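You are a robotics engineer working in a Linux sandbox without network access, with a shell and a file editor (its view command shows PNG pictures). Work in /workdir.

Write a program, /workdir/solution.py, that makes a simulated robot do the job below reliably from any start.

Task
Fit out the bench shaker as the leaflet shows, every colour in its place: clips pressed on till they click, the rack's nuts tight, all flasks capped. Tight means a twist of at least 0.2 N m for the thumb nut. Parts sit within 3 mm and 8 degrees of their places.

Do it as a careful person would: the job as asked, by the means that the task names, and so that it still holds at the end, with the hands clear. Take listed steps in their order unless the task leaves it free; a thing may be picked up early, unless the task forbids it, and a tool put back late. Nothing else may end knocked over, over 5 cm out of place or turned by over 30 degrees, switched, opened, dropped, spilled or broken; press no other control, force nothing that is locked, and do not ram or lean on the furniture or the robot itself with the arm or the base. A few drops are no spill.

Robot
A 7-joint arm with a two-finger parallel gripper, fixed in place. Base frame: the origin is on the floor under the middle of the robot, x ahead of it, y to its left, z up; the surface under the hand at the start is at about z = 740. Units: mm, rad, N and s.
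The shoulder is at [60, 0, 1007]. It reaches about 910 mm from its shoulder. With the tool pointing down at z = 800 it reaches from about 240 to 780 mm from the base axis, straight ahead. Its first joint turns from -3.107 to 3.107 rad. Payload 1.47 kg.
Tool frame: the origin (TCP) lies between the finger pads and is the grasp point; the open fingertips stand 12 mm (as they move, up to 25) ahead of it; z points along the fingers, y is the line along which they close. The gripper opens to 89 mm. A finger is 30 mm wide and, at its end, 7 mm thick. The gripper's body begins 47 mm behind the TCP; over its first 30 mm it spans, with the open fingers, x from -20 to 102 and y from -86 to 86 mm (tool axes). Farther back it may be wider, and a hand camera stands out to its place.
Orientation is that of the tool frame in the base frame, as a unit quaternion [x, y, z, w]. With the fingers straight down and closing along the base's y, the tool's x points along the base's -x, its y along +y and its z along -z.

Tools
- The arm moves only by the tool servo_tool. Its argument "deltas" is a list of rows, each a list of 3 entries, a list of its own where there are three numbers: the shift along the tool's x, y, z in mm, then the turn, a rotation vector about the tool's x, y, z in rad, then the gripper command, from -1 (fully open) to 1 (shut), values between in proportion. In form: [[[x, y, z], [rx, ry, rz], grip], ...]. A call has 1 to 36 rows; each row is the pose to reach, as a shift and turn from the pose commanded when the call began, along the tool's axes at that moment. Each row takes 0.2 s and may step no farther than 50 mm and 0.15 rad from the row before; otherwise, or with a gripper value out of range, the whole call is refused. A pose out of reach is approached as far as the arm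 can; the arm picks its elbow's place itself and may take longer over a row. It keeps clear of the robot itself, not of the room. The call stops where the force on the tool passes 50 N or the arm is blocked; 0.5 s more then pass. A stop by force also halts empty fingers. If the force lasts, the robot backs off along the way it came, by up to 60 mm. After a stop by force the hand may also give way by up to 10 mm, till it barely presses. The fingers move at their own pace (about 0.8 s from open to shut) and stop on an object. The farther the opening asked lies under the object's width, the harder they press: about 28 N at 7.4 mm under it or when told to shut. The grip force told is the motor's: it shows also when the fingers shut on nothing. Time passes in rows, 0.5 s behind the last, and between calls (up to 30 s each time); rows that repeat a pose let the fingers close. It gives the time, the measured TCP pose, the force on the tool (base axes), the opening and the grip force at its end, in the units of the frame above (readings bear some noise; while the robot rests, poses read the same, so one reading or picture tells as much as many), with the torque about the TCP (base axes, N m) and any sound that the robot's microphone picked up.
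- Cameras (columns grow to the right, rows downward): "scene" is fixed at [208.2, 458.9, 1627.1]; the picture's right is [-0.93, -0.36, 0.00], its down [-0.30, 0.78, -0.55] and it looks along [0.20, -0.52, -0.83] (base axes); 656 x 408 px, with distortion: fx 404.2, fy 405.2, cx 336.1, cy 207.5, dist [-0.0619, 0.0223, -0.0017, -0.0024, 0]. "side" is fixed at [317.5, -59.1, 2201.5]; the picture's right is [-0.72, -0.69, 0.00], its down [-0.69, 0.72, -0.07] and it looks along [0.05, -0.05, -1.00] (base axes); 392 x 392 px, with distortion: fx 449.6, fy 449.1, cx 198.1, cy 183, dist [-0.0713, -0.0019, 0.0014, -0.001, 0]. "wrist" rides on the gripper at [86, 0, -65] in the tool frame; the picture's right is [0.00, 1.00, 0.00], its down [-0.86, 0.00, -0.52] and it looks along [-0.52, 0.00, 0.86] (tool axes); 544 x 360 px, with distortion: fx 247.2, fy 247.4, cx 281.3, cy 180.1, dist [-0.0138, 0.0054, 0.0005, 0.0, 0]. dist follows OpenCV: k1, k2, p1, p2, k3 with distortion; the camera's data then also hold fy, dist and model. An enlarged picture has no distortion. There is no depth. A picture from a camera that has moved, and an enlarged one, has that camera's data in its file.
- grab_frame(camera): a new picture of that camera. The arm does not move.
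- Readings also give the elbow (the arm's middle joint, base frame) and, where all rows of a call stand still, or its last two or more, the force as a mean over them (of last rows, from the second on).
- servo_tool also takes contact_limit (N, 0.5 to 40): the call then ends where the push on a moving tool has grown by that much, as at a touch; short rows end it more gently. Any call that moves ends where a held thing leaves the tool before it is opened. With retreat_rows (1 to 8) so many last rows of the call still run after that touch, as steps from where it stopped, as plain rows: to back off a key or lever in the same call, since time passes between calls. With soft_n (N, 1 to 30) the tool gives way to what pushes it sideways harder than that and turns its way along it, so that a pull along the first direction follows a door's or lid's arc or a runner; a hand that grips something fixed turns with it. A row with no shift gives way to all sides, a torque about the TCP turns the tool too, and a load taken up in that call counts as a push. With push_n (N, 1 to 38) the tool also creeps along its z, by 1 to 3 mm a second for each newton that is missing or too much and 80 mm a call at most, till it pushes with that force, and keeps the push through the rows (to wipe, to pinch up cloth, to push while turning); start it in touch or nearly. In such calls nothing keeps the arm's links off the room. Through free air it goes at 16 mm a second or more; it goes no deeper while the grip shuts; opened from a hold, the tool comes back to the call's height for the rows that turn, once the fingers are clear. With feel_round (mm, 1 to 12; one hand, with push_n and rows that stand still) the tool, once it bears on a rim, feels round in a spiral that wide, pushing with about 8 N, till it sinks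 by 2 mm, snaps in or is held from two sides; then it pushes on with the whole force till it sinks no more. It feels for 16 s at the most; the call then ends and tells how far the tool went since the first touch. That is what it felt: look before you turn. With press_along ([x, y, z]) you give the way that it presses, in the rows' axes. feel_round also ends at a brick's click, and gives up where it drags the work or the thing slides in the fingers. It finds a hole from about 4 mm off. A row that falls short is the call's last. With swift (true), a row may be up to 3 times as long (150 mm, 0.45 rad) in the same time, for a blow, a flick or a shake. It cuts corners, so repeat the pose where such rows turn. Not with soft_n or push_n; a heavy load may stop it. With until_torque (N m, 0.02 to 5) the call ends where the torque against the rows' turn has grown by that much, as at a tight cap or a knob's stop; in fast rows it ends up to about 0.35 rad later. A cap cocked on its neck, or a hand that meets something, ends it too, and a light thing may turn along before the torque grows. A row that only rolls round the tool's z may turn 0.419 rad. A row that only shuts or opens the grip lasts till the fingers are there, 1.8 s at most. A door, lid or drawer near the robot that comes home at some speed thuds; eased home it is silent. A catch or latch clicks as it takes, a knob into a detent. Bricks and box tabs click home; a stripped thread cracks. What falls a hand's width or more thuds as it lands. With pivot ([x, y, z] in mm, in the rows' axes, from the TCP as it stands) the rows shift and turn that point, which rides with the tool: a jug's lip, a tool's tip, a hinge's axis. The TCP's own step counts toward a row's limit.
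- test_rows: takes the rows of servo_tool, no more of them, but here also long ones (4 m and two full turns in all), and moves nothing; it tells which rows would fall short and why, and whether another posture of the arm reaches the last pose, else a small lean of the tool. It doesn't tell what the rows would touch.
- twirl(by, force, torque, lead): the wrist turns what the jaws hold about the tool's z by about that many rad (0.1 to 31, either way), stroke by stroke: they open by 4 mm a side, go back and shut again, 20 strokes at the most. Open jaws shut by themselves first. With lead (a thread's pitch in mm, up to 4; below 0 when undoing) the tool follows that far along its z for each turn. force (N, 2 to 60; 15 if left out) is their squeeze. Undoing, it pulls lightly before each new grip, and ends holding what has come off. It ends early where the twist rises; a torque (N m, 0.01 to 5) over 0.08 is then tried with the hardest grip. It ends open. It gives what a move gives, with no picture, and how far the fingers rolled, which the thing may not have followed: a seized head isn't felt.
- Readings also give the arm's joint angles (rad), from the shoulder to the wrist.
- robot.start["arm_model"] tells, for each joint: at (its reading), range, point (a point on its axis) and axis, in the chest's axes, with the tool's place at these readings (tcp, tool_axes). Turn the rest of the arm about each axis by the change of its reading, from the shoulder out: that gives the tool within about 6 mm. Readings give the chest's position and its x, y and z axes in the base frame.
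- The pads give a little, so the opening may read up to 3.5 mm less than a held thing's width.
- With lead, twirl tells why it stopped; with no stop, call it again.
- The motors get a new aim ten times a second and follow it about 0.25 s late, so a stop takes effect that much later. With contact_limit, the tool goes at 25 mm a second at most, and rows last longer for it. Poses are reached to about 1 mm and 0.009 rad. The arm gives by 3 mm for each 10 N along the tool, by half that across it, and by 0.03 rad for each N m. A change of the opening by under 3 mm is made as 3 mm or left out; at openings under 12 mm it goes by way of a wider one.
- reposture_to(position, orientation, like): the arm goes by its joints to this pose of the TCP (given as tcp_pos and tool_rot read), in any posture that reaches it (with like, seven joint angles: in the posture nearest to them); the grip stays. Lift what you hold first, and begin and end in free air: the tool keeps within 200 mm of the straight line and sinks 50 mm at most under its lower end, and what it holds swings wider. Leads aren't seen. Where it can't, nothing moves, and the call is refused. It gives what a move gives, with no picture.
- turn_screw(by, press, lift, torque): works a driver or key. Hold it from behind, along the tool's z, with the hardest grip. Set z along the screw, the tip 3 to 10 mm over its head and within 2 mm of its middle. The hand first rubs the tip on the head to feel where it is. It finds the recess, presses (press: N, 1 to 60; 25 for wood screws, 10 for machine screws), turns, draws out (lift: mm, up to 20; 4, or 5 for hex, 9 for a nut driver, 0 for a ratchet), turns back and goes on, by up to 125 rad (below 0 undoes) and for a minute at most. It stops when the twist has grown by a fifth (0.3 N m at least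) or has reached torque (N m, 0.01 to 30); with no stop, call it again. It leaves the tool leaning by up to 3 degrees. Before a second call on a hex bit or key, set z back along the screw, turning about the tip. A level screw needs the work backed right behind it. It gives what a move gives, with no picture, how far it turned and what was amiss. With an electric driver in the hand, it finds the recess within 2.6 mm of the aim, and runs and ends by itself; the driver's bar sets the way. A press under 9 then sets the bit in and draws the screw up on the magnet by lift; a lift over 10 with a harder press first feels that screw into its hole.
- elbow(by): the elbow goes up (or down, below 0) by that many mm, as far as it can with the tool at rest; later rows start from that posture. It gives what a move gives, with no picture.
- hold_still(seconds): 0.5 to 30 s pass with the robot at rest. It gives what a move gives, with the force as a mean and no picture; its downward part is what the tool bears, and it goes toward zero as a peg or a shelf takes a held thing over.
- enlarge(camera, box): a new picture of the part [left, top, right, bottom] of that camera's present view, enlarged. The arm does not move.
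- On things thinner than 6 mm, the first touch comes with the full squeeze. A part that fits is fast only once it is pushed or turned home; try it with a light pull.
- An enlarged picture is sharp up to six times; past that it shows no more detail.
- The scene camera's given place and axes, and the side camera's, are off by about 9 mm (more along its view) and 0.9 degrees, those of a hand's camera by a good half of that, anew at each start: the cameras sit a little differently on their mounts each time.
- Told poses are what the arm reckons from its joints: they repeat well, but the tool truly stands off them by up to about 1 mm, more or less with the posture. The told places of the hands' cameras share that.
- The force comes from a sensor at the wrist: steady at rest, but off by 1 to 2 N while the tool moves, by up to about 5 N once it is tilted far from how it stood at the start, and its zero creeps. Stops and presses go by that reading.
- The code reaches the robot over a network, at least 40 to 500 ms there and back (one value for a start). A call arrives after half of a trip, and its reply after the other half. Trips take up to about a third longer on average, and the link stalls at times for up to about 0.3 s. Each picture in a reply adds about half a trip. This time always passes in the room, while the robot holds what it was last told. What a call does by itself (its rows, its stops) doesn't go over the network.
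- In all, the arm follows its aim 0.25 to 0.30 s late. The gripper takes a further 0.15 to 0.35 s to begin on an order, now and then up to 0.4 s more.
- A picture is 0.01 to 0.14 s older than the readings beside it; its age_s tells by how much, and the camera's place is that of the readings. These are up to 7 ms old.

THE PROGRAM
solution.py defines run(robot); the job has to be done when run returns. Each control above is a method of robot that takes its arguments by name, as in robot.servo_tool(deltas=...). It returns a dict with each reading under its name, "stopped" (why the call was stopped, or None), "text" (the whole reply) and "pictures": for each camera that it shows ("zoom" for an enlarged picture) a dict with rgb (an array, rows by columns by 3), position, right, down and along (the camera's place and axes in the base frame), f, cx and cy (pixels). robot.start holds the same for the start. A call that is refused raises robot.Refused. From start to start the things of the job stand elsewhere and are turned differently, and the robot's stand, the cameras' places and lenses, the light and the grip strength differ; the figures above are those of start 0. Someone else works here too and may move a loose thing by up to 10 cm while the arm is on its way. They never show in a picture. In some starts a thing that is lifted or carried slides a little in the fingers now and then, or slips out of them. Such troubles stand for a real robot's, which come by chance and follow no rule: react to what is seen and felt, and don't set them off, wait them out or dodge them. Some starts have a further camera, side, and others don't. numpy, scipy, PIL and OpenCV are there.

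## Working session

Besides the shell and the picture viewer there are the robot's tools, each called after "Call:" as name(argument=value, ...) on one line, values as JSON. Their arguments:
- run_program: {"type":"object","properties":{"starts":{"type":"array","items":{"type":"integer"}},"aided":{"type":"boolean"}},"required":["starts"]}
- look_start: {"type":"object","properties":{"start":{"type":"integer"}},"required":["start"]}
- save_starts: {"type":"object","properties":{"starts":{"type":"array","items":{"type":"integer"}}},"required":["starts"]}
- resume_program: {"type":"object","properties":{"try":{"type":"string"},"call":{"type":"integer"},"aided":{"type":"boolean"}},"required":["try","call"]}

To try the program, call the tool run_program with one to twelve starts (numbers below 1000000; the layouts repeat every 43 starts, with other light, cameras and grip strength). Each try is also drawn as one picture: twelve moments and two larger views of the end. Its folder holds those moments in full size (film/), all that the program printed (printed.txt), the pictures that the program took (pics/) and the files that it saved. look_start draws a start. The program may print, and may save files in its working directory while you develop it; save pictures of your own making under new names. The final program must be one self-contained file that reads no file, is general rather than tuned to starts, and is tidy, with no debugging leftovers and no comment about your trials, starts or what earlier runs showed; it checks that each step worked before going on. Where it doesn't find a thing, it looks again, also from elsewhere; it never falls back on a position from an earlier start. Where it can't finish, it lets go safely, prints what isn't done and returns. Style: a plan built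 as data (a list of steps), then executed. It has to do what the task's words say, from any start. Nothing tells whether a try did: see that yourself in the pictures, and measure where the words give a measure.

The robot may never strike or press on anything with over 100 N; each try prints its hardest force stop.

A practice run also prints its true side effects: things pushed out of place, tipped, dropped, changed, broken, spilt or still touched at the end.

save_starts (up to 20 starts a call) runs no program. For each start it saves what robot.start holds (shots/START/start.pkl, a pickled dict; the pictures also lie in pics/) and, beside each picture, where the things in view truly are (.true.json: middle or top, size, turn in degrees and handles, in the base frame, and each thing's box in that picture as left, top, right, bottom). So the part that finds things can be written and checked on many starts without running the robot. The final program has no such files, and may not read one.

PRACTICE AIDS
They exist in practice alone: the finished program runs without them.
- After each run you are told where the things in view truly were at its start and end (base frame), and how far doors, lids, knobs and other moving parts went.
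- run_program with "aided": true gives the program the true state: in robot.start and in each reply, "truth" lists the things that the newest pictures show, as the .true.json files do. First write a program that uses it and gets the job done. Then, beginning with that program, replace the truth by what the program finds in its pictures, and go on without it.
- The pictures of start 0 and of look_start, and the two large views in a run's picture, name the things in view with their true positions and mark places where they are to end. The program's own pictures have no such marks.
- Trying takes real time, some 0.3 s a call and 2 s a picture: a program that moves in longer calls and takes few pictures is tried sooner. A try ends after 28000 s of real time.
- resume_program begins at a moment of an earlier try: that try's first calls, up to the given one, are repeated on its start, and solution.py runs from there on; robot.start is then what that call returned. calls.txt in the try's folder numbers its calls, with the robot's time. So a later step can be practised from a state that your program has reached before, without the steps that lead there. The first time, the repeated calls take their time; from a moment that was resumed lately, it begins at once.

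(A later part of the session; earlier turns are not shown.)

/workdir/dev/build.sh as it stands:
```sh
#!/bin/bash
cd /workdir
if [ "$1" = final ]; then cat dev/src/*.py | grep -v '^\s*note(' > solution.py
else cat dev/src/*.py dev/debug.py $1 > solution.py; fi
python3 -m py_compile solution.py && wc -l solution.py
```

```bash
cd /workdir && cat dev/src/90_run* && cat dev/src/60_job*
```

```text
def run(robot):
    fitter, plan = Fitter(robot), []
    try:
        plan = fitter.prepare()
        fitter.execute(plan)
    except Exception as trouble:    # whatever ends the job, the hand still has to let go safely
        print(f'stopped: {trouble}')
    try:
        fitter.withdraw()
    except (Trouble, robot.Refused) as trouble:
        print(f'the hand may not be clear: {trouble}')
    left = ', '.join(str(step) for step in plan if not step.done) if plan else 'the whole job'
    print(f'not done: {left}' if left else 'the shaker is fitted out')
# ------------------------------------------------------------------ the job

SET_DOWN = 8.0                      # the push with which a part is set down
PRESSES = (24, 32, 38)              # the pushes that are tried on a clip, one after the other
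NUT_TORQUE = 0.32
NUT_PITCH = 1.25
ATTEMPTS = 8                        # at a step before the next one is taken
REPEATS = 4                         # of one and the same trouble among them


@dataclass(eq=False)
class Step:
    action: str                     # a method of Fitter
    shape: Shape
    seat: np.ndarray                # the part's place, in the shaker's frame
    colour: str = ''
    after: 'Step' = None            # the step that it builds on
    part: Thing = None
    clicked: bool = False
    done: bool = False

    def __str__(self):
        return ' '.join(filter(None, (self.action, 'the', self.colour, self.shape.name)))


def make_plan(tube_colours, flask_colours):
    """The leaflet's steps in their order; each row is filled from the end that is farther from its tray."""
    rack_line = THREADED_STUDS[0][0]
    rack = Step('mount', RACK, shift(rack_line) @ spin(np.pi / 2), 'teal')
    plan, clips = [rack], []
    for stud in THREADED_STUDS[::-1]:
        nut = Step('mount', NUT, shift(*stud, 13.0), after=rack)
        plan += [nut, Step('tighten', NUT, shift(*stud, 6.2), after=nut)]
    for stud in SNAP_STUDS:
        clips.append(Step('mount', CLIP, shift(*stud, 2.0)))
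        plan += [clips[-1], Step('press', CLIP, shift(*stud), after=clips[-1])]
    tubes = [Step('mount', TUBE, shift(rack_line, y, 5.5), colour, rack) for y, colour in zip(SOCKETS, tube_colours)]
    flasks = [Step('mount', FLASK, clip.seat @ shift(z=6), colour, clip) for clip, colour in zip(clips, flask_colours)]
    caps = [Step('mount', CAP, flask.seat @ shift(z=58.5), flask.colour, flask) for flask in flasks]
    return plan + tubes[::-1] + flasks + caps[::-1]


class Fitter:
    """Carries out the steps."""

    def __init__(self, robot):
        self.bench = Bench(robot)
        self.arm = self.bench.arm

    def prepare(self):
        """Finds the shaker, reads the leaflet and finds the parts; returns the plan."""
        bench = self.bench
        bench.shaker = bench.find_shaker()
        views = bench.calibrate_camera()
        plan = make_plan(*bench.read_leaflet(views))
        bench.seats = [(step.shape, step.seat) for step in plan if step.action == 'mount']
        bench.take_stock()
        note('cal', bench.shaker.at, np.degrees(yaw_of(bench.shaker.pose)).round(2), self.arm.mount_error[:3, 3], turn_of(self.arm.mount_error) * 1000)
        note([(str(p), round(p.quality, 2)) for p in bench.parts], len(bench.parts))
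        return plan

    def seat_of(self, step):
        return self.bench.shaker.pose @ step.seat

    # -- picking and placing

    def loose_part(self, step):
        """The part for a step: of the right kind and colour, not mounted yet, and the nearest to its seat."""
        bench, seat = self.bench, self.seat_of(step)[:3, 3]
        loose = [one for one in bench.stock(step.shape) if one.colour == step.colour and one not in bench.shaker.riders]
        part = min(loose, key=lambda one: norm(one.at - seat)) if loose else bench.hunt(step.shape, step.colour, seat)
        if part is None:
            raise Trouble('it is not to be found')
        return part

    def approach(self, part, move):
        """Sets the open fingers round the part, looking on the way whether it is still there."""
        bench, arm, expected = self.bench, self.arm, part.pose
        tool, hover = inv(expected) @ move.start.tool, inv(expected) @ move.start.hover
        arm.grip(move.start.opening)
        bench.travel(move.start.hover)
        seen = bench.sight(part, 8.0, if_hidden=True)
        note('hover', part, 'q', round(part.quality, 2), 'off', (inv(expected) @ part.pose)[:3, 3], truth_off(part))
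        if not seen or norm(part.at - expected[:3, 3]) > 4:
            sighted, went_with_tray = part.pose, bench.follow_tray(part)
            if seen:
                part.move(sighted)
            elif not went_with_tray:
                bench.find_again(part)
            raise Trouble(f'the {part} is not where it was')
        expected = part.pose
        arm.go(expected @ hover)
        arm.feel_to(expected @ tool)
        seen = bench.sight(part, 4.0, if_hidden=True)
        miss = norm((inv(part.pose @ tool) @ arm.tool)[:3, 3])
        note('low', part, 'q', round(part.quality, 2), 'off', (inv(expected) @ part.pose)[:3, 3], 'tool off', (inv(part.pose @ tool) @ arm.tool)[:3, 3])
        if not seen or miss > 3.5:
            self.give_up_grip(part, move, f'the fingers have not got round the {part}')

    def give_up_grip(self, part, move, why):
        """Draws back and looks at the part afresh, so that another grip is tried next."""
        arm = self.arm
        arm.grip(move.start.opening)
        arm.go(pose(move.start.way_out) @ arm.tool, 10.0)
        arm.shunned.append(move.start.tool)
        self.bench.find_again(part, close_by=True)
        raise Trouble(why)

    def pick(self, part, move):
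        bench, arm, grasp = self.bench, self.arm, move.grasp
        self.approach(part, move)
        arm.grip(0)
        note('grip', arm.opening, arm.reply['finger_force'], arm.reply['contact_force'])
        if not -3.5 < grasp.grip.width - arm.opening < (4.5 if grasp.grip.firm else 16):
            self.give_up_grip(part, move, f'the fingers have not closed on the {part} as they should')
        turn = min(turns_of(part.shape), key=lambda one: norm(turn_of(inv(part.pose @ one @ grasp.tool) @ arm.tool)))
        off = ((inv(arm.tool) @ part.pose @ turn - inv(grasp.tool)) @ grasp.grip.frame)[:3, 3]
        bench.load, bench.held_width = part, arm.opening
        bench.hold = bench.first_hold = pose(off * (1, 0, 1)) @ inv(grasp.tool)
        bench.clear_overhang()
        if move.start.way_out[2] < 0.99 * HOVER:
            arm.feel_to(pose(0.7 * move.start.way_out) @ arm.tool, 10)
            bench.check_load()

    def let_go(self, opening):
        arm = self.arm
        arm.grip(opening)
        self.bench.load = None
        arm.go(backed_off(arm.tool, HOVER), 10.0)

    def put(self, move):
        """Brings the load to the end of a move, sets it down there and lets go."""
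        bench, arm, part = self.bench, self.arm, self.bench.load
        place = inv(bench.shaker.pose) @ move.place
        fits = any(kind is part.shape and norm((move.place - berth)[:3, 3]) < 5 for kind, berth in bench.berths)
        entry = HANDLING[part.shape].entry * fits

        def goal(height):
            return above(bench.shaker.pose @ place @ inv(bench.hold), height)

        bench.bring(goal(entry + 12))
        for _ in range(3):
            for _ in range(3):
                bench.sight_load()
                if fits and place[2, 3] > -1:
                    bench.sight_shaker(place)
                miss = inv(bench.shaker.pose @ place) @ arm.tool @ bench.hold
                note('off', miss[:3, 3])
                arm.go(goal(entry + 6), 4.5, contact_limit=4)
                bench.check_load()
                if norm(miss[:2, 3]) < 1 or not fits:
                    break
            arm.lower(goal(0), SET_DOWN)
            bench.check_load()
            short = arm.tool[2, 3] - goal(0)[2, 3]
            note('down', (arm.tool - goal(0))[:3, 3], arm.reply['contact_force'], arm.reply['moment'])
            if short < 4 or not fits:
                part.move(bench.shaker.pose @ place)
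                self.let_go(max(move.end.opening, arm.opening + 5))
                return
            arm.go(goal(entry + 12), 5.0)
            bench.check_load()
        raise Trouble(f'the {part} does not go down into its place')

    def nudge(self, part, move):
        """Pushes a part gently with the shut fingers, and draws back the same way."""
        arm, start = self.arm, move.start.tool
        way = (move.end.tool - start)[:3, 3]
        arm.grip(0)
        self.bench.travel(move.start.hover)
        arm.shunned.append(start)
        if arm.feel_to(start):
            if arm.follow([pose(share * way) @ start for share in np.linspace(0, 1, 28)], contact_limit=5):
                arm.shunned.clear()
            part.move(pose((arm.tool - start)[:3, 3] * (1, 1, 0)) @ part.pose)
            arm.feel_to(start)
        arm.go(move.start.hover, 10.0)

    def confirm(self, part, step):
        """Looks whether a part under the hand sits at a step's seat; if so, it counts as mounted there."""
        bench, seat = self.bench, self.seat_of(step)
        seen = bench.sight(part, 4.0)
        note('placed', part, 'q', round(part.quality, 2), 'off', (inv(seat) @ part.pose)[:3, 3], truth_off(part))
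        if not seen or norm(part.at - seat[:3, 3]) > 2.5:
            part = bench.find_again(part, close_by=True)
        if part is None or not sits_at(part, seat):
            raise Trouble('it does not sit in its place')
        self.attach(part, step)

    def attach(self, part, step):
        step.part = part
        if part not in self.bench.shaker.riders:
            self.bench.shaker.riders.append(part)

    def reach_over(self, part, height, opening):
        """Brings the hand over a mounted part and looks; returns the pose that sets the fingertips at that height."""
        bench, arm = self.bench, self.arm
        arm.grip(opening)
        at, chooser = part.at + (0, 0, height + tip_ahead(opening)), Chooser(bench, part, part.pose)
        for lean in range(0, 7):
            tools = np.array([tool_pose(at, yaw_of(part.pose @ turn), deg(lean)) for turn in turns_of(part.shape)])
            stand = chooser.stand(tools, opening)
            if stand.cost < np.inf:
                break
        else:
            raise Trouble(f'the hand cannot get at the {part}')
        expected = part.pose
        bench.travel(above(stand.tool, 35))
        seen = bench.sight(part, 3.0)
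        note('over', part, 'lean', lean, 'q', round(part.quality, 2), 'off', (inv(expected) @ part.pose)[:3, 3])
        if not seen:
            raise Trouble(f'the {part} is not in its place')
        return part.pose @ inv(expected) @ stand.tool

    # -- the steps

    def mount(self, step):
        """Takes a part to its seat; one that lies badly is first pushed free or laid down for a better grip."""
        bench, arm = self.bench, self.arm
        for _ in range(5):
            part, seat = self.loose_part(step), self.seat_of(step)
            if sits_at(part, seat):
                return self.attach(part, step)
            bench.straighten()
            move = Chooser(bench, part, seat).choose()
            if move.grasp is None:
                self.nudge(part, move)
            else:
                self.pick(part, move)
                clicks = arm.clicks
                self.put(move)
                if sits_at(part, seat):
                    step.clicked = arm.clicks > clicks
                    return self.confirm(part, step)
            bench.find_again(part, close_by=True)
        raise Trouble('it does not come to lie so that it can be gripped for its place')

    def tighten(self, step):
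        arm, nut, opening = self.arm, step.after.part, HANDLING[NUT].grips[0].width + JAW_ROOM
        arm.feel_to(self.reach_over(nut, 30, opening))
        for _ in range(6):
            reply = arm.read(arm.robot.twirl(by=25, force=15, torque=NUT_TORQUE, lead=NUT_PITCH))
            if tight := 'torque asked for' in reply['text']:
                break
        arm.grip(opening)
        arm.go(above(arm.tool, HOVER), 10.0)
        if not tight:
            raise Trouble('the twist has not risen as far as it should')
        nut.move(self.seat_of(step))
        self.confirm(nut, step)

    def press(self, step):
        arm, clip = self.arm, step.after.part
        if not step.after.clicked:
            tool = self.reach_over(clip, 7.5, 0)
            clicks = arm.clicks
            arm.feel_to(above(tool, 6))
            arm.lower(tool, 4)
            note('touch', arm.tool[:3, 3] - tool[:3, 3])
            for force in PRESSES:
                if arm.clicks == clicks:
                    arm.follow([arm.tool] * 10, push_n=force, soft_n=4)
                    note('pressed', arm.tool[:3, 3] - tool[:3, 3], arm.reply['contact_force'])
            arm.go(above(arm.tool, 20), 4.0)
            arm.go(above(tool, HOVER))
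            note('risen', arm.tool[:3, 3] - tool[:3, 3], arm.reply['contact_force'])
            if arm.clicks == clicks:
                raise Trouble('it has not clicked')
        clip.move(clip.pose @ shift(z=self.seat_of(step)[2, 3] - clip.at[2]))

    # -- carrying on

    def recover(self):
        """After a trouble: gets the hand empty and clear, and finds what it has lost or laid aside."""
        bench, arm, part = self.bench, self.arm, self.bench.load
        if part is None:
            return
        arm.follow([arm.tool] * 3)
        part.move(arm.tool @ bench.hold)
        note('LOST' if arm.opening < 5 else 'ASIDE', part, part.at)
        if arm.opening > 5:
            self.lay_aside()
        lost, bench.load = bench.load, None
        if lost:
            arm.go(above(arm.tool, HOVER), 10.0, contact_limit=10)
            arm.grip(FULLY_OPEN)
        bench.find_again(part, close_by=not lost)

    def lay_aside(self):
        """Sets the load down on free ground or, failing that, on what is under it."""
        bench, arm, part = self.bench, self.arm, self.bench.load
        bench.held_width = arm.opening
        held = Grasp(Grip(np.eye(4), arm.opening), inv(bench.hold))
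        seat = next(place for kind, place in bench.berths if kind is part.shape)
        try:
            self.put(Chooser(bench, part, seat).choose(held))
        except Trouble:
            if arm.opening > 5:
                arm.go(above(arm.tool, -200), 3.0, contact_limit=4)
                part.move(arm.tool @ bench.hold)
                self.let_go(arm.opening + JAW_ROOM / 2)

    def carry_out(self, step):
        """Tries a step till it has worked, or the same trouble keeps coming back."""
        troubles, failures = [], (Trouble, self.arm.robot.Refused)
        while not step.done and len(troubles) < ATTEMPTS and max(map(troubles.count, troubles), default=0) < REPEATS:
            note('=====', step)
            try:
                self.recover()
                getattr(self, step.action)(step)
                step.done = True
            except failures as trouble:
                note('TROUBLE', trouble)
                print(f'{step}: {trouble}')
                troubles.append(str(trouble))
                with suppress(*failures):
                    self.recover()
                    self.bench.survey_shaker()
        self.arm.shunned.clear()

    def review(self, plan):
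        """Looks over the platform; a step whose part has left its place counts as not done."""
        bench = self.bench
        views = bench.survey_shaker()
        for step in reversed(plan):
            if step.done and step.shape in (TUBE, FLASK, CAP):
                part, seat = step.part, self.seat_of(step)
                refine(part, views, bench.obstacles(part), [1.5, 1.5, 1, 0, 0, 0])
                note('review', part, round(part.quality, 2), (inv(seat) @ part.pose)[:3, 3], truth_off(part))
                if part.quality < HANDLING[part.shape].least_quality or not sits_at(part, seat):
                    part = bench.find_again(part, close_by=True)
                    step.done = part is not None and sits_at(part, seat)
                    if step.done:
                        self.attach(part, step)

    def execute(self, plan):
        """Takes the steps in their order, and goes over those again that do not hold at the end."""
        left = plan
        for _ in range(3):
            self.bench.vain_hunts.clear()
            for step in left:
                if step.after is None or step.after.done:
                    self.carry_out(step)
            self.review(plan)
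            before, left = left, [step for step in plan if not step.done]
            if left in ([], before):
                break

    def withdraw(self):
        """Leaves the hand empty, open and well above the bench."""
        bench, arm = self.bench, self.arm
        self.recover()
        azimuth, _, _, twist = arm.bearings(arm.tool)[:4]
        bench.travel(arm.pose_at(np.array([azimuth, 400, bench.top.at[2] + CLEAR_HEIGHT, twist, 0, 0, 0])))
        arm.grip(FULLY_OPEN)
```

```bash
cd /workdir && cat dev/src/50_bench.py
```

```text
# ------------------------------------------------------------------ the bench

@dataclass
class Grip:
    """A place on a part where the fingers can close, along the y axis of its frame."""
    frame: np.ndarray
    width: float
    cost: float = 0.0
    firm: bool = True               # if not, the part may turn in the fingers, so it is only taken to free ground


def askew_grips(centre, width, height, rolls):
    """Grips across the corners of a part whose sides the fingers cannot get at squarely."""
    return [Grip(pose(centre, (roll, 0, 0)), width * np.cos(roll) + height * abs(np.sin(roll)), 6, False)
            for roll in deg([*rolls, *np.negative(rolls)])]


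@dataclass
class Handling:
    """How a kind of part is found, held and put in place."""
    count: int
    least_quality: float            # of a fit that is believed
    entry: float                    # from the first touch of its holder down to its place
    grips: list
    stances: list                   # to lay it down for a new grip: (tilt as it is let go, tilt at rest)
    colours: tuple = ()
    holder: Shape = None            # in or on which it stands in its tray
    lying_turn: float = 0.0         # about its own axis, when it lies on its side


HANDLING = {
    RACK: Handling(1, 0.55, 23, [
        *[Grip(shift(x, 0, 22), 30.0, abs(x) / 20) for x in (0, -14, 14, -28, 28, -42, 42)],
        *[grip for x in (0, -20, 20) for grip in askew_grips((x, 0, 22), 30.0, 30.0, (14, 26))],
        Grip(shift(z=5), 33.8, 6), Grip(pose((0, 8, 16.5), (-np.pi / 2, 0, 0)), 33.0, 6)],
        [(0, 0), (40, 0), (125, 90)], ('teal',), lying_turn=np.pi / 2),
    FLASK: Handling(4, 0.55, 21, [Grip(shift(z=70), 22.0)], [(0, 0), (20, 0), (102, 102)], FLASK_COLOURS),
    CLIP: Handling(4, 0.50, 7, [Grip(shift(z=28), 59.7), Grip(shift(z=4) @ spin(np.pi / 4), 57.2, 6)],
                   [(0, 0), (25, 0), (93, 93)], lying_turn=np.pi / 4),
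    CAP: Handling(4, 0.50, 22, [Grip(shift(z=19), 28.4), Grip(shift(z=12.5), 28.4, 1), Grip(shift(z=6), 28.4, 2),
                                *askew_grips(CAP.middle, 28.4, 25.0, (22, 45, 68, 90))],
                  [(0, 0), (20, 0), (90, 90), (105, 90), (180, 180)], FLASK_COLOURS),
    TUBE: Handling(5, 0.42, 27, [Grip(shift(z=90), 19.0), *[Grip(shift(z=z), 15.8, 5) for z in (65, 52, 38, 24)]],
                   [(89, 89), (70, 89)], TUBE_COLOURS, CUP),
    NUT: Handling(2, 0.40, 9, [Grip(shift(z=37), 26.0), Grip(shift(z=15), 16.0, 6)],
                  [(0, 0), (80.5, 80.5), (105, 80.5)], holder=PEG),
}
CLEAR_HEIGHT = 330.0                # over the bench, where the hand is clear of everything
ALL_ROUND = (45, 135, 225, 315)     # twists of the hand for views from four sides


def sits_at(part, place):
    """Whether a part is within 3 mm and 8 degrees of a place."""
    offset = inv(place) @ part.pose
    turn = wrapped(yaw_of(offset), part.shape.period) if part.shape.period else 0
    return norm(offset[:3, 3]) < 3 and max(tilt_between(place, part.pose), abs(turn)) < deg(8)


class Bench:
    """What stands where, and the looking and travelling that depend on it."""

    def __init__(self, robot):
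        self.arm = Arm(robot)
        self.top = Thing(BENCH, shift(z=self.arm.shoulder[2] - 267))
        self.shaker = self.drawing = self.dark_grey = None
        self.trays, self.holders, self.parts = [], [], []
        self.seats = []             # (shape, pose in the shaker's frame) of the places on the platform
        self.vain_hunts = []        # (shape, colour) for each search of the whole bench that has found nothing
        self.load = None            # the part in the hand
        self.hold = None            # its pose in the tool frame
        self.first_hold = None      # the same as it was gripped
        self.held_width = 0.0

    @property
    def berths(self):
        """Shape and pose for all places where a part fits in or on something."""
        shapes = {handling.holder: shape for shape, handling in HANDLING.items()}
        return ([(shape, self.shaker.pose @ seat) for shape, seat in self.seats]
                + [(shapes[holder.shape], holder.pose) for holder in self.holders])

    # -- room to move

    def things(self, *without):
        things = [self.top, self.shaker, self.drawing, *self.trays, *self.holders, *self.parts]
        return [thing for thing in things if thing is not None and thing not in without]

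    def obstacles(self, *without):
        return [thing.body for thing in self.things(*without)]

    def room(self, *without):
        """A function that tells, for a pose and an opening, how clear fingertips, hand and wrist are."""
        solids = Solids(self.obstacles(self.load, *without))
        return lambda tool, opening: (solids.distance(carry(tool, points)) for points in hand_skin(round(opening)))

    def relief(self, *without, ceiling=np.inf):
        points = np.concatenate([carry(thing.pose, thing.shape.fine_skin) for thing in self.things(self.top, *without)])
        return Relief(points[points[:, 2] < ceiling], self.shaker.at, self.top.at[2])

    def high_way(self, goal):
        """The corners of the empty hand's way, up and over to a pose, that leaves the most room."""
        arm, room = self.arm, self.room()
        start, end = arm.bearings(arm.tool), arm.bearings(goal)

        def raised(bearings, height):
            bearings = np.r_[bearings[:2], max(height, bearings[2]), bearings[3:]]
            while arm.stretch(arm.pose_at(bearings)) > STRETCH and bearings[1] > 300:
                bearings[1] -= 5
            return bearings

        def cost(corners):
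            poses = arm.way(corners, 20.0)
            if arm.stretch(np.array(poses)).max() > STRETCH + 6:
                return np.inf
            clear = np.array([min(room(one, arm.opening)) for one in poses])
            return ((25 - clear).clip(0) ** 2).sum() / 20 + 1000 * (clear < 1).sum() + len(poses) / 4

        ways = []
        for height, inward in itertools.product((160, 210, 260, 310), (0, 130)):
            height += self.top.at[2]
            first, last = raised(start, height), raised(end, height)
            middle = raised((first + last) / 2, height)
            middle[1] = max(middle[1] - inward, 260)
            ways.append([start, first, middle, last, end])
        return min(ways, key=cost)

    def straighten(self):
        """Unwinds the arm if it has wound itself up; returns whether it had."""
        if wound := self.arm.is_wound():
            self.arm.unwind(self.top.at[2] + CLEAR_HEIGHT)
        return wound

    def travel(self, goal):
        arm = self.arm
        self.straighten()
        for _ in range(2):
            if arm.follow(arm.way(self.high_way(goal)[:-1])) and arm.go(goal, 32.0):
                return
            why = arm.reply['stopped'] or 'out of reach'
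            if not self.straighten():
                break
        raise Trouble(f'the arm has not got where it was sent ({why})')

    def low_way(self, goal, margin):
        """The way for the load to a pose, as low and over as even ground as can be, so that a slip does little harm.

        It is the cheapest way through a lattice of rows (along which the hand turns), lanes and layers.
        """
        arm, relief = self.arm, self.relief(self.load)
        start, end = arm.bearings(arm.tool), arm.bearings(goal)
        span = (goal - arm.tool)[:3, 3]
        count = int(max(norm(span[:2]) / 10, (abs(end[3] - start[3]) + norm(end[4:] - start[4:])) / 0.12)) + 1
        axes = np.array([span * (1, 1, 0) / count, 10 * heading(np.arctan2(span[1], span[0]) + np.pi / 2), (0, 0, 8)])
        first, last = np.array([5, 20, 6 + round(max(-span[2], 0) / 8)]), np.array([5 + count, 20, 0])
        last[2] = first[2] + round(span[2] / 8)
        size = (count + 11, 41, max(first[2], last[2]) + 20)
        places = goal[:3, 3] + (np.moveaxis(np.indices(size), 0, -1) - last) @ axes

        def turned(row):
            return arm.pose_at(start + (end - start) * np.clip((row - first[0]) / count, 0, 1))[:3, :3]

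        load = carry(self.hold, self.load.shape.skin)
        body = np.vstack([load, *hand_skin(round(arm.opening))])
        radius = min(norm(np.ptp(self.load.shape.corners, axis=0)[:2]) / 3, 35)
        tight, roomy, landing = relief.highest(5), relief.highest(14), relief.lowest(radius + 15)
        rough = (relief.highest(radius) - relief.lowest(radius)).clip(0, 35)
        risk = np.zeros(size)
        for row, here in enumerate(places):
            tools = np.tile(np.eye(4), (*size[1:], 1, 1))
            tools[..., :3, :3], tools[..., :3, 3] = turned(row), here
            points, hanging = body @ turned(row).T, load @ turned(row).T
            cells, under = relief.cells(here[:, :1] + points), relief.cells(here + hanging.mean(0))
            blocked, close = (here[..., 2] < (heights[cells] - points[:, 2]).max(1, keepdims=True) + margin
                              for heights in (tight, roomy))
            drop = here[..., 2] + hanging[:, 2].min() - landing[under]
            x, y, _ = np.moveaxis(carry(inv(self.shaker.pose), here + hanging.mean(0)), -1, 0)
            astray = (x > 80) | (x < np.where(abs(y) > 215, -195, -60)) | (abs(y) > 410)
            risk[row] = np.where(blocked | (arm.stretch(tools) > STRETCH + 4), np.inf,
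                                 1 + (drop / 30) ** 2 + rough[under] / 6 + 4 * close + 12 * astray)
        for row, lane, layer in (first, last):
            column = risk[row, lane, layer:]
            column[np.isinf(column) & (np.arange(len(column)) < 12)] = 5
        nodes = cheapest_way(risk, axes, first, last)
        nodes = np.column_stack([np.interp(np.arange(-1, len(nodes), 0.5), range(len(nodes)), one) for one in nodes.T])
        nodes = gaussian_filter1d(nodes, 1.2, axis=0, mode='nearest')
        return [pose(goal[:3, 3] + (node - last) @ axes, turn_of(turned(node[0]))) for node in nodes] + [goal]

    def check_load(self):
        """Raises a trouble if the last move has ended with the fingers empty, or the load turned in them."""
        arm = self.arm
        if arm.reply['stopped']:
            arm.follow([arm.tool] * 2)
        if arm.opening < self.held_width - 5:
            raise Trouble(f'the {self.load} has slipped')

    def clear_overhang(self):
        """Draws a load that reaches under the platform's side out from there."""
        arm, start = self.arm, self.arm.tool
        body = np.vstack([carry(self.hold, self.load.shape.skin), hand_skin(round(arm.opening))[0]])
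        x, y, z = carry(inv(self.shaker.pose) @ start, body).T
        under = (abs(x) < 90) & (135 < abs(y)) & (abs(y) < 161) & (z < -5)
        if under.any():
            up, out = np.clip(-9 - z[under].max(), 0, 25), np.sign(y.mean()) * (165 - abs(y[under]).min())
            for offset in ((0, 0, up), (0, out, up)):
                arm.feel_to(pose(self.shaker.pose[:3, :3] @ offset) @ start)
                self.check_load()

    def bring(self, goal):
        """Carries the load to a pose, feeling for what may be in the way."""
        arm = self.arm
        for margin in (12, 18, 28, 40, 50):
            arrived = arm.follow(self.low_way(goal, margin), contact_limit=5)
            self.check_load()
            if arrived:
                return
            note('touched', arm.reply['stopped'], arm.reply['contact_force'])
            arm.go(above(arm.tool, 12), 5.0, contact_limit=12)
            self.check_load()
        raise Trouble(f'the {self.load} cannot be carried to its place')

    def visit(self, target, twist, slope, distance):
        """Points the camera at the target, at that slope off the vertical or the nearest one that works."""
        arm, room = self.arm, self.room()
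        yaw = arm.bearings(pose(target))[0] + deg(twist)
        for tried in sorted(range(-25, 61, 5), key=lambda one: abs(one - slope)):
            sight = heading(yaw) * np.sin(deg(tried)) - (0, 0, np.cos(deg(tried)))
            tool = arm.camera_at(target - distance * sight, yaw, deg(tried))
            if arm.strain(tool) < np.inf and min(room(tool, arm.opening)) > 20:
                with suppress(Trouble):
                    self.travel(tool)
                    return True
                break
        return False

    # -- finding things

    def find_shaker(self):
        """Looks over the bench, direction by direction, till the platform shows."""
        arm = self.arm
        level = self.top.at[2] + BENCH_DEPTH
        for azimuth in (10, 45, -25, 80, -60):
            self.travel(arm.pose_at(np.array([deg(azimuth), 330, level + 330, deg(32), 0, deg(-5), 0])))
            view = arm.look()
            ahead = arm.shoulder * (1, 1, 0) + 480 * heading(deg(azimuth)) + (0, 0, level)
            found = []
            for place in search(SHAKER, [view], ahead, 450, 3.0, 6):
                faces_away = place[:2, 0] @ (place[:2, 3] - arm.shoulder[:2]) < 0
                found.append(Thing(SHAKER, place @ spin(np.pi * faces_away)))
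                refine(found[-1], [view], [], [10, 10, 8, 0, 0, 0.1], tolerances=(5, 3, 2, 1.5, 1))
            for best in best_first(found)[:1]:
                if best.quality > 0.55 and view.frames(view.project(carry(best.pose, SHAKER.corners))).mean() > 0.7:
                    return best
        raise Trouble('the shaker is not to be seen')

    def calibrate_camera(self):
        """Looks at the platform from all round, which tells how the camera sits on the hand; returns the views."""
        views = []
        for twist, slope, distance in ((45, 35, 290), (100, 10, 270), (150, -10, 250), (180, 25, 210),
                                       (220, 5, 230), (265, 20, 260), (315, 35, 290)):
            if self.visit(self.shaker.at, twist, slope, distance):
                views.append(self.arm.look(carry(self.shaker.pose, SHAKER.corners * (0.9, 1, 0))))
        self.arm.mount_error = calibrate(self.shaker, views)
        self.dark_grey = colour_of(self.shaker, views, [])
        self.top.move(self.shaker.pose @ shift(z=-BENCH_DEPTH))
        return views

    def views_behind(self):
        """Yields views of the bench behind the shaker, and closer ones of what looks like the leaflet's drawing."""
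        aims = ((-100, 320), (-100, 40), (30, 280), (-200, 80), (-230, 310), (60, 50))
        for (back, slope), (along, twist) in itertools.product(((200, 40), (130, 20), (280, 30)), aims):
            if self.visit(carry(self.shaker.pose, (back, along, -20)), twist, slope, 380):
                view = self.arm.look()
                if drawing := find_drawing(view):
                    yield self.arm.look(carry(drawing.pose, DRAWING_SCALE * 1.5 * SHAKER.corners * (1, 1, 0)))
                    yield from self.survey(drawing.at, (50, 80, 40), (45, 315), 35, 330)
                    yield view

    def read_leaflet(self, views):
        """The colours of the tubes and of the flasks from left to right; looks on till two views agree."""
        readings = {}
< truncated lines 280-288 >
...w
        raise Trouble('the leaflet cannot be read')

    def survey(self, centre, half_sizes, twists, slope=20, distance=350):
        """Views from several sides of a box about a point, which stands square to the shaker."""
        corners = np.multiply(list(itertools.product((-1, 1), repeat=3)), half_sizes)
        box = carry(pose(centre, turn_of(self.shaker.pose)), corners)
        twists = sorted(twists, reverse=bool(self.arm.bearings(self.arm.tool)[3] > np.pi))
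        return [self.arm.look(box) for twist in twists if self.visit(centre, twist, slope, distance)]

    def find_tray(self, centre, views):
        tray = Thing(TRAY, pose(centre, turn_of(self.shaker.pose)))
        fit_tray(tray, views, self.obstacles(), 45)
        note('tray', round(tray.quality, 2), (inv(self.shaker.pose) @ tray.pose)[:3, 3])
        if tray.quality > 0.6:
            self.trays.append(tray)

    def follow_tray(self, part):
        """Looks whether the tray under a part has been shifted; if so, what stands in it goes along."""
        for tray in self.trays:
            inside = [one for one in (*self.parts, *self.holders)
                      if (abs(carry(inv(tray.pose), one.middle)) < (160, 125, 70)).all()]
            if part in inside:
                views = self.survey(tray.at + (0, 0, 25), (170, 135, 25), (70, 180, 290), 20, 330)
                steady, *fits = (Thing(TRAY, tray.pose, riders=[Thing(one.shape, one.pose) for one in inside
                                                                if one in self.parts]) for _ in range(3))
                for fit, reach in zip((steady, *fits), (0, 30, 105)):
                    fit_tray(fit, views, self.obstacles(tray, *inside), reach)
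                best = best_first(fits)[0]
                note('tray again', [round(fit.quality, 2) for fit in (steady, *fits)], (inv(tray.pose) @ steady.pose)[:3, 3], (inv(tray.pose) @ best.pose)[:3, 3])
                best = best if best.quality > steady.quality + 0.1 else steady
                if best.quality > 0.5 and abs(carry(best.pose - tray.pose, TRAY.corners)).max() > 3:
                    Thing(TRAY, tray.pose, riders=[tray, *inside]).move(best.pose)
                    return True
        return False

    def judge(self, part, views, spread, tolerances):
        """Fits a supposed part to the views and names its colour; its quality is 0 if it cannot be a new part."""
        shape, obstacles, colours = part.shape, self.obstacles(), HANDLING[part.shape].colours
        obstacles += [holder.body for holder in self.holder_of(part)]
        support = refine(part, views, obstacles, spread, part.pose @ pose(shape.middle), tolerances)
        part.quality *= min(support / (0.25 * len(views) * len(shape.edges(np.array([0, 300, 300.0])))), 1)
        if colours:
            part.colour = colour_name(colour_of(part, views, obstacles), self.dark_grey, colours)
        twin = any(norm(one.middle - part.middle) < 15 or (colours and one.colour == part.colour)
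                   for one in self.stock(shape))
        if twin or bool(colours) != bool(part.colour):
            part.quality = 0.0
        return part

    def standing(self, shape, views, centre, extent):
        """What may be parts of a shape that stand on the ground about a point."""
        solids, core = Solids([one.body for one in (self.shaker, *self.parts)]), shape.skin * 0.6 + (0, 0, 3)
        places = search(shape, views, centre, extent, 1.5 if shape is RACK else 1.0, 2 * HANDLING[shape].count + 8)
        spread = [3, 3, 1.5, 0, 0, 0.1 * bool(shape.period)]
        return [self.judge(Thing(shape, place), views, spread, (2, 1.2, 0.8, 0.6))
                for place in places if solids.distance(carry(place, core)) > 0]

    def fallen(self, shape, views, centre, extent):
        """What may be parts of a shape that lie anyhow about a point, the likeliest first."""
        if not views:
            return []
        bench_level = self.top.at[2]
        rests = list(resting_places(shape, self.relief(), centre, extent))
        if abs(carry(inv(self.shaker.pose), centre)[1]) < 190 + extent:         # the platform's sides overhang
            rests += [(attitude, places[low]) for attitude, places
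                      in resting_places(shape, self.relief(ceiling=bench_level + 60), centre, extent)
                      if (low := (places[:, 2] < bench_level + 45)
                          & (abs(carry(inv(self.shaker.pose), places)[:, 1]) < 215)).any()]
        places = search_fallen(shape, views, centre, rests, 16)
        places += [place for kind, place in self.berths
                   if kind is shape and norm((place[:3, 3] - centre)[:2]) < 1.5 * extent]
        obstacles, spread = self.obstacles(), [3, 3, 3, 0.15, 0.15, 0.15 * bool(shape.period)]
        own_turns = grid(0, 0, 0, 0, 0, (shape.period / 2, 0.05))
        wedged = grid((6, 2), (6, 2), (6, 2), (0.1, 0.1), (0.1, 0.1), 0)

        def fitted(place, *searches):
            part = Thing(shape, place)
            for offsets in (*searches, own_turns):
                try_offsets(part, views, obstacles, part.pose @ pose(shape.middle), offsets, 2.0)
            return self.judge(part, views, spread, (2, 1.2, 0.8, 0.6, 0.5, 0.35))

        nudges = grid(0, 0, 0, (0.1, 0.1), (0.1, 0.1), 0)[:, None]
        found = best_first(best_first([fitted(place), fitted(place, wedged)])[0] for place in places)[:6]
        found = best_first(best_first(fitted(part.pose, nudge) for nudge in nudges)[0] for part in found)
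        note('fallen', [(str(p), round(p.quality, 2), p.middle.round().tolist(), round(np.degrees(tilt_between(p.pose, np.eye(4))))) for p in found[:4]])
        return found

    def holder_of(self, part):
        """Yields the cup or peg that a part standing in a tray implies, unless it is known already."""
        holder = HANDLING[part.shape].holder
        stands_in_tray = tilt_between(part.pose, np.eye(4)) < deg(8) and part.at[2] < self.top.at[2] + 8
        if holder and stands_in_tray and all(norm(one.at - part.at) > 10 for one in self.holders):
            yield Thing(holder, pose(part.at))

    def add(self, part):
        self.parts.append(part)
        self.holders += list(self.holder_of(part))

    def stock(self, shape):
        return [part for part in self.parts if part.shape is shape]

    def take_stock(self):
        """Finds the trays on either side of the shaker and the parts in them; looks again if any are missing."""
        sides = [carry(self.shaker.pose, (-60, side * 315, -TRAY_DEPTH)) for side in (-1, 1)]
        for extent, twists in ((150, (70, 180, 290)), (190, ALL_ROUND)):
            missing = [shape for shape, handling in HANDLING.items() if len(self.stock(shape)) < handling.count]
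            if not missing:
                return
            views = [self.survey(centre + (0, 0, 25), (extent, 0.8 * extent, 25), twists, 20, 330) for centre in sides]
            for centre, seen in zip(sides, views):
                if all(norm(tray.at - centre) > 100 for tray in self.trays):
                    self.find_tray(centre, seen)
            for shape in missing:
                found = [part for centre, seen in zip(sides, views)
                         for part in self.standing(shape, seen, centre, extent + 60)]
                note('spot', [(str(p), round(p.quality, 2), p.at.round().tolist()) for p in sorted(found, key=lambda one: -one.quality) if p.quality > .25])
                for part in best_first(found):
                    known = self.stock(shape)
                    is_new = all(norm(one.at - part.at) > 20 and not (part.colour and one.colour == part.colour)
                                 for one in known)
                    if is_new and len(known) < HANDLING[shape].count and part.quality > HANDLING[shape].least_quality:
                        self.add(part)

    def inspect(self, shape, colour, middle):
        """Looks closely, from all round, for a part about a point; takes it into stock and returns it, or None."""
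        reach = 0.35 * norm(np.ptp(shape.corners, axis=0)) + 15
        views = self.survey(middle, (reach, reach, 10), ALL_ROUND, 35, 230)
        for part in self.fallen(shape, views, middle, 24):
            if part.colour == colour and part.quality > HANDLING[shape].least_quality:
                if shape is CAP:
                    turn_hollow_to_foot(part, views, self.obstacles())
                note('found', part, round(part.quality, 2), part.middle, 'tilt', round(np.degrees(tilt_between(part.pose, np.eye(4)))), truth_off(part))
                self.add(part)
                return part
        return None

    def hunt(self, shape, colour, near):
        """Looks for a part about a point, then all over the bench; takes it into stock and returns it, or None."""
        if self.vain_hunts.count((shape, colour)) >= 2:
            return None
        twists, slope = ((80, 150, 210, 280), 10) if (shape, colour) in self.vain_hunts else (ALL_ROUND, 25)
        tiles = [carry(self.shaker.pose, (x, y, 0)) for x in (-150, 70) for y in (-400, -200, 0, 200, 400)]
        for centre in [near] + sorted(tiles, key=lambda tile: norm((tile - near)[:2])):
            centre = np.r_[centre[:2], self.top.at[2] + 50]
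            views = self.survey(centre, (115, 115, 40), twists, slope, 320)
            likely = [part for part in self.fallen(shape, views, centre, 130)
                      if part.colour == colour and part.quality > 0.7 * HANDLING[shape].least_quality]
            for k, guess in enumerate(likely[:3]):
                if all(norm(guess.middle - other.middle) > 20 for other in likely[:k]):
                    if part := self.inspect(shape, colour, guess.middle):
                        return part
        self.vain_hunts.append((shape, colour))
        return None

    def find_again(self, part, close_by=False):
        """Finds a part that is not where it was; returns it as a new thing in stock, or None."""
        self.parts.remove(part)
        if part in self.shaker.riders:
            self.shaker.riders.remove(part)
        return ((close_by and self.inspect(part.shape, part.colour, part.middle))
                or self.hunt(part.shape, part.colour, part.middle))

    # -- close looks

    def sight(self, part, reach, if_hidden=False):
        """Corrects the place and heading of a part under the hand; returns whether it is there."""
        shape, frame = part.shape, pose(part.middle)
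        corners = carry(part.pose, shape.corners)
        view = self.arm.look(corners + reach * np.sign(corners - part.middle) * (1, 1, 0))
        steady, moved = (Thing(shape, part.pose) for _ in range(2))
        obstacles = self.obstacles(part)
        lies = abs(part.pose[2, 2]) < 0.9
        has_heading = bool(shape.period) or lies
        turns, spread = (reach / 60, 0.02) if has_heading else 0, [2, 2, 0.3, 0, 0, 0.05 * has_heading]
        if refine(steady, [view], obstacles, spread, frame) < 12:
            note('hidden')
            return if_hidden
        try_offsets(moved, [view], obstacles, frame, grid((reach, 1), (reach, 1), 0, 0, 0, turns), 1.0)
        refine(moved, [view], obstacles, spread, frame)
        best = moved if moved.quality > steady.quality + (0.1 if lies else -0.02) else steady
        note('sight', round(steady.quality, 2), round(moved.quality, 2), (inv(steady.pose) @ moved.pose)[:3, 3])
        part.quality = best.quality
        if seen := best.quality > 0.72 * HANDLING[shape].least_quality:
            part.move(best.pose)
        return seen

    def sight_load(self):
        """Corrects how the load sits in the fingers; a slide, and still more a swing, has to show clearly."""
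        arm, part = self.arm, self.load
        view = arm.look(carry(arm.tool @ self.hold, part.shape.corners * 1.15 - (0, 0, 6)))
        pinch, gripped = arm.tool @ shift(z=tip_ahead(arm.opening) - 6), arm.tool @ self.first_hold
        obstacles = self.obstacles(part)
        askew, turn = abs(self.first_hold[0, 2]), 0.01 * bool(part.shape.period)

        def searched(start, roll, swing):
            fit, offsets = Thing(part.shape, start), grid((7, 1.2), 0, (5, 1.2), (roll, 0.025), (swing, 0.03), 0)
            try_offsets(fit, [view], obstacles, pinch, offsets, 1.2)
            refine(fit, [view], obstacles, [2, 1, 2, 0.015, 0.05, turn], pinch, (2, 1.2, 0.8, 0.5, 0.35, 0.25))
            return fit

        steady = Thing(part.shape, gripped)
        refine(steady, [view], obstacles, [1, 0.5, 0.3 + askew, 0.003, 0.01 + 0.03 * askew, turn], pinch)
        starts = [arm.tool @ self.hold, *[above(gripped, -slide) for slide in (-8, 8, 16)]]
        fits = [steady, *[searched(start, *turns) for start in starts for turns in ((0.05, 0.09), (0, 0.3))]]
        best = max(fits, key=lambda fit: fit.quality - 0.06 * (fit is not steady)
                   - min(0.7 * tilt_between(fit.pose, gripped), 0.12))
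        note('load', part, 'q', [round(fit.quality, 2) for fit in fits], fits.index(best), *(lambda m: (m[:3, 3].round(1), np.degrees(turn_of(m)).round(1)))(inv(pinch) @ best.pose @ inv(gripped) @ pinch))
        if best.quality > 0.6 * HANDLING[part.shape].least_quality:
            self.hold = inv(arm.tool) @ best.pose
        part.move(arm.tool @ self.hold)

    def fit_shaker(self, views, frame):
        """Corrects the shaker's pose by the views, turning it about the frame; searches farther if it has slid."""
        shaker = self.shaker
        obstacles = self.obstacles(shaker, *shaker.riders)
        refine(shaker, views, obstacles, [1.5, 1.5, 0.1, 0, 0, 0.003], frame)
        if shaker.quality < 0.55:
            steady, to_beat = shaker.pose, max(shaker.quality + 0.15, 0.55)
            try_offsets(shaker, views, obstacles, frame, grid((24, 3), (24, 3), 0, 0, 0, (0.08, 0.02)), 3.0)
            refine(shaker, views, obstacles, [3, 3, 0.1, 0, 0, 0.02], frame, (2.5, 1.5, 1, 0.6, 0.35, 0.25))
            note('wide', round(to_beat, 2), round(shaker.quality, 2), (inv(steady) @ shaker.pose)[:3, 3])
            if shaker.quality < to_beat:
                shaker.move(steady)

    def sight_shaker(self, seat):
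        """Corrects the shaker's pose by what shows of it round a seat."""
        shaker = self.shaker
        frame = shaker.pose @ seat
        around = seat[:3, 3] * (1, 1, 0) + list(itertools.product((-70, 70), (-70, 70), (0, 20)))
        self.fit_shaker([self.arm.look(carry(shaker.pose, around.clip((-90, -160, 0), (90, 160, 20))))], frame)
        note('shaker q', round(shaker.quality, 2), 'moved', (inv(frame) @ shaker.pose @ seat)[:3, 3], np.degrees(yaw_of(inv(frame) @ shaker.pose @ seat)).round(2))

    def survey_shaker(self):
        """Views of the whole platform, by which the shaker's pose is corrected."""
        views = self.survey(self.shaker.at + (0, 0, 65), (65, 140, 40), (100, 180, 260), 25, 250)
        self.fit_shaker(views, self.shaker.pose)
        note('survey q', round(self.shaker.quality, 2))
        return views
```

```bash
cd /workdir && cat dev/debug.py; for s in 254 248 231; do echo == $s; grep -n "TROUBLE\|LOST\|ASIDE\|cal " runs/026_start$s/log.txt | cut -c1-200; done
```

```text
# ---- development only
import pickle, time, traceback, os, sys
np.set_printoptions(suppress=True, linewidth=200, precision=2)
LOG=open('log.txt','w'); VIEWS=[]; STATE={}
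def note(*a):
    print(f"[{STATE.get('t',0):.0f} #{STATE.get('calls',0)} v{len(VIEWS)-1}]",*a,file=LOG); LOG.flush()
def truth_of(part):
    return [t for t in (VIEWS[-1]['truth'] or []) if part.shape.name in t['name'] and part.colour in t['name']]
def truth_off(part):
    T=truth_of(part)
    if not T: return ''
    t=min(T,key=lambda t:norm(np.array(t['centre'])-part.middle))
    return f"true-est {(t['centre']-part.middle).round(1).tolist()} tilt {t['tilt']}"
_bi=Bench.__init__
def _init(self,robot): _bi(self,robot); STATE['bench']=self
Bench.__init__=_init
_look=Arm.look
def _l(self,points=None):
    v=_look(self,points); b=STATE['bench']; v.index=len(VIEWS); r=STATE['last']
    VIEWS.append(dict(pic=r['pictures']['zoom'],tool=self.tool,opening=self.opening,err=self.mount_error,by=sys._getframe(1).f_code.co_name+'/'+sys._getframe(2).f_code.co_name,truth=r.get('truth'),call=STATE.get('calls'),fits=[],
        things=[(t.shape.name,t.colour,t.pose.copy(),t is b.load,b.shaker is not None and t in b.shaker.riders) for t in [b.shaker,b.drawing,*b.parts,*b.trays,*b.holders] if t is not None],hold=b.hold,grey=b.dark_grey,joints=self.joints))
    return v
Arm.look=_l
_refine=refine
def refine(thing,views,*a,**k):
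    r=_refine(thing,views,*a,**k)
    if len(views)==1: VIEWS[views[0].index]['fits'].append((thing.shape.name,thing.colour,thing.pose.copy(),thing.quality,[(o.shape.name,o.pose.copy()) for o in thing.riders]))
    return r
class Counter:
    def __init__(s,r): s.r=r; s.start=r.start; s.Refused=r.Refused
    def __getattr__(s,n):
        f=getattr(s.r,n)
        def g(**k):
            STATE['calls']=STATE.get('calls',0)+1; r=f(**k); STATE['last']=r; STATE['t']=r.get('time_s',STATE.get('t',0))
            if r.get('stopped') or r.get('heard') or n not in('servo_tool','enlarge','test_rows') or any(('reach' in x and 'every' not in x) or 'short' in x for x in r) or 'push_n' in k:
                note('   ',n,{a:b for a,b in k.items() if a!='deltas'},(r.get('stopped') or '')[:60],r.get('heard',''),r.get('tcp_pos'),'F',r.get('contact_force'),'op',r.get('opening'),[l for l in r['text'].split('\n') if l.startswith(('stopped:','fingers','out of','felt','the ','would')) and 'changed by as much' not in l])
            return r
        return g
_run=run
def run(robot):
    t=time.process_time()
    try: _run(Counter(robot))
    except Exception: traceback.print_exc(file=LOG); print('CRASH',traceback.format_exc()[-300:])
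    note('end; cpu',round(time.process_time()-t),'views',len(VIEWS)); LOG.close()
    for v in VIEWS: v['pic']=dict(v['pic'],rgb=cv2.imencode('.png',v['pic']['rgb'])[1])
    for k in range(0,len(VIEWS),80): pickle.dump(VIEWS[k:k+80],open(f'views{k//80:02d}.pkl','wb'))
== 254
10:[103 #42 v13] cal [537.03 396.75 813.78] 44.66 [ 3.52 -1.73 -4.63] [-13.47 -12.07  12.35]
348:[1631 #516 v132] TROUBLE the red cap has slipped
349:[1633 #517 v132] LOST red cap [353.16 545.16 777.45]
== 248
11:[154 #66 v20] cal [ 510.87 -100.12  813.74] -0.15 [7.24 2.09 2.4 ] [-0.57 -5.28 -9.1 ]
346:[1464 #529 v132] TROUBLE the yellow cap has slipped
347:[1465 #530 v132] LOST yellow cap [532.92 121.84 789.56]
== 231
10:[125 #59 v19] cal [559.91 -99.79 814.16] -0.06 [3.57 0.24 1.37] [-9.62 -1.35  0.23]
```

```bash
cd /workdir && dev/build.sh final && grep -n "note(\|truth\|open(\|pickle" solution.py; awk 'length>120 {print FILENAME": "FNR": "length}' solution.py; python3 -m pyflakes solution.py 2>&1 | head; sed -n 276,292p dev/src/50_bench.py; sed -n 1,60p solution.py
```

```text
2110 solution.py
python3.13: No module named pyflakes

    def read_leaflet(self, views):
        """The colours of the tubes and of the flasks from left to right; looks on till two views agree."""
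        readings = {}
        for view in itertools.chain(views, self.views_behind()):
            drawing = find_drawing(view)
            if colours := drawing and read_drawing(drawing, view):
                self.drawing = best_first([drawing, self.drawing or drawing])[0]
                if colours in readings:
                    fit_drawing(self.drawing, [readings[colours], view])
                    note('leaflet', readings[colours].index, view.index, round(self.drawing.quality, 2), (inv(self.shaker.pose) @ self.drawing.pose)[:3, 2:].T.round(2).tolist())
                    return colours
                readings[colours] = view
        raise Trouble('the leaflet cannot be read')

    def survey(self, centre, half_sizes, twists, slope=20, distance=350):
        """Views from several sides of a box about a point, which stands square to the shaker."""
"""Fits out the bench shaker as its leaflet shows.

The hand camera finds the shaker, reads the leaflet and locates every part by
fitting edge models to its pictures.  The job is then built as a list of steps
and executed; each step looks before it grips, looks again before it puts down,
and checks its result.  Units are mm, rad, N and s; poses are 4 x 4 matrices.
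"""
import itertools
from contextlib import suppress
from dataclasses import dataclass, field
from functools import cached_property, lru_cache

import cv2
import numpy as np
from scipy.ndimage import gaussian_filter1d, maximum_filter
from scipy.optimize import least_squares
from scipy.sparse import coo_matrix
from scipy.sparse.csgraph import dijkstra
from scipy.spatial.transform import Rotation

deg = np.radians
inv = np.linalg.inv
norm = np.linalg.norm


class Trouble(Exception):
    """A step has not worked."""


# ------------------------------------------------------------------ geometry

def pose(at=(0, 0, 0), turn=(0, 0, 0)):
    matrix = np.eye(4)
    matrix[:3, :3] = Rotation.from_rotvec(turn).as_matrix()
    matrix[:3, 3] = at
    return matrix


def shift(x=0.0, y=0.0, z=0.0):
    return pose((x, y, z))


def spin(angle):
    return pose(turn=(0, 0, angle))


def tip(angle):
    return pose(turn=(0, angle, 0))


def carry(frame, points):
    return np.asarray(points, float) @ frame[:3, :3].T + frame[:3, 3]


def turn_of(frame):
    return Rotation.from_matrix(frame[:3, :3]).as_rotvec()


def yaw_of(frame):
    """The heading of a frame, read from its y axis so that a lean about it does not matter."""
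```

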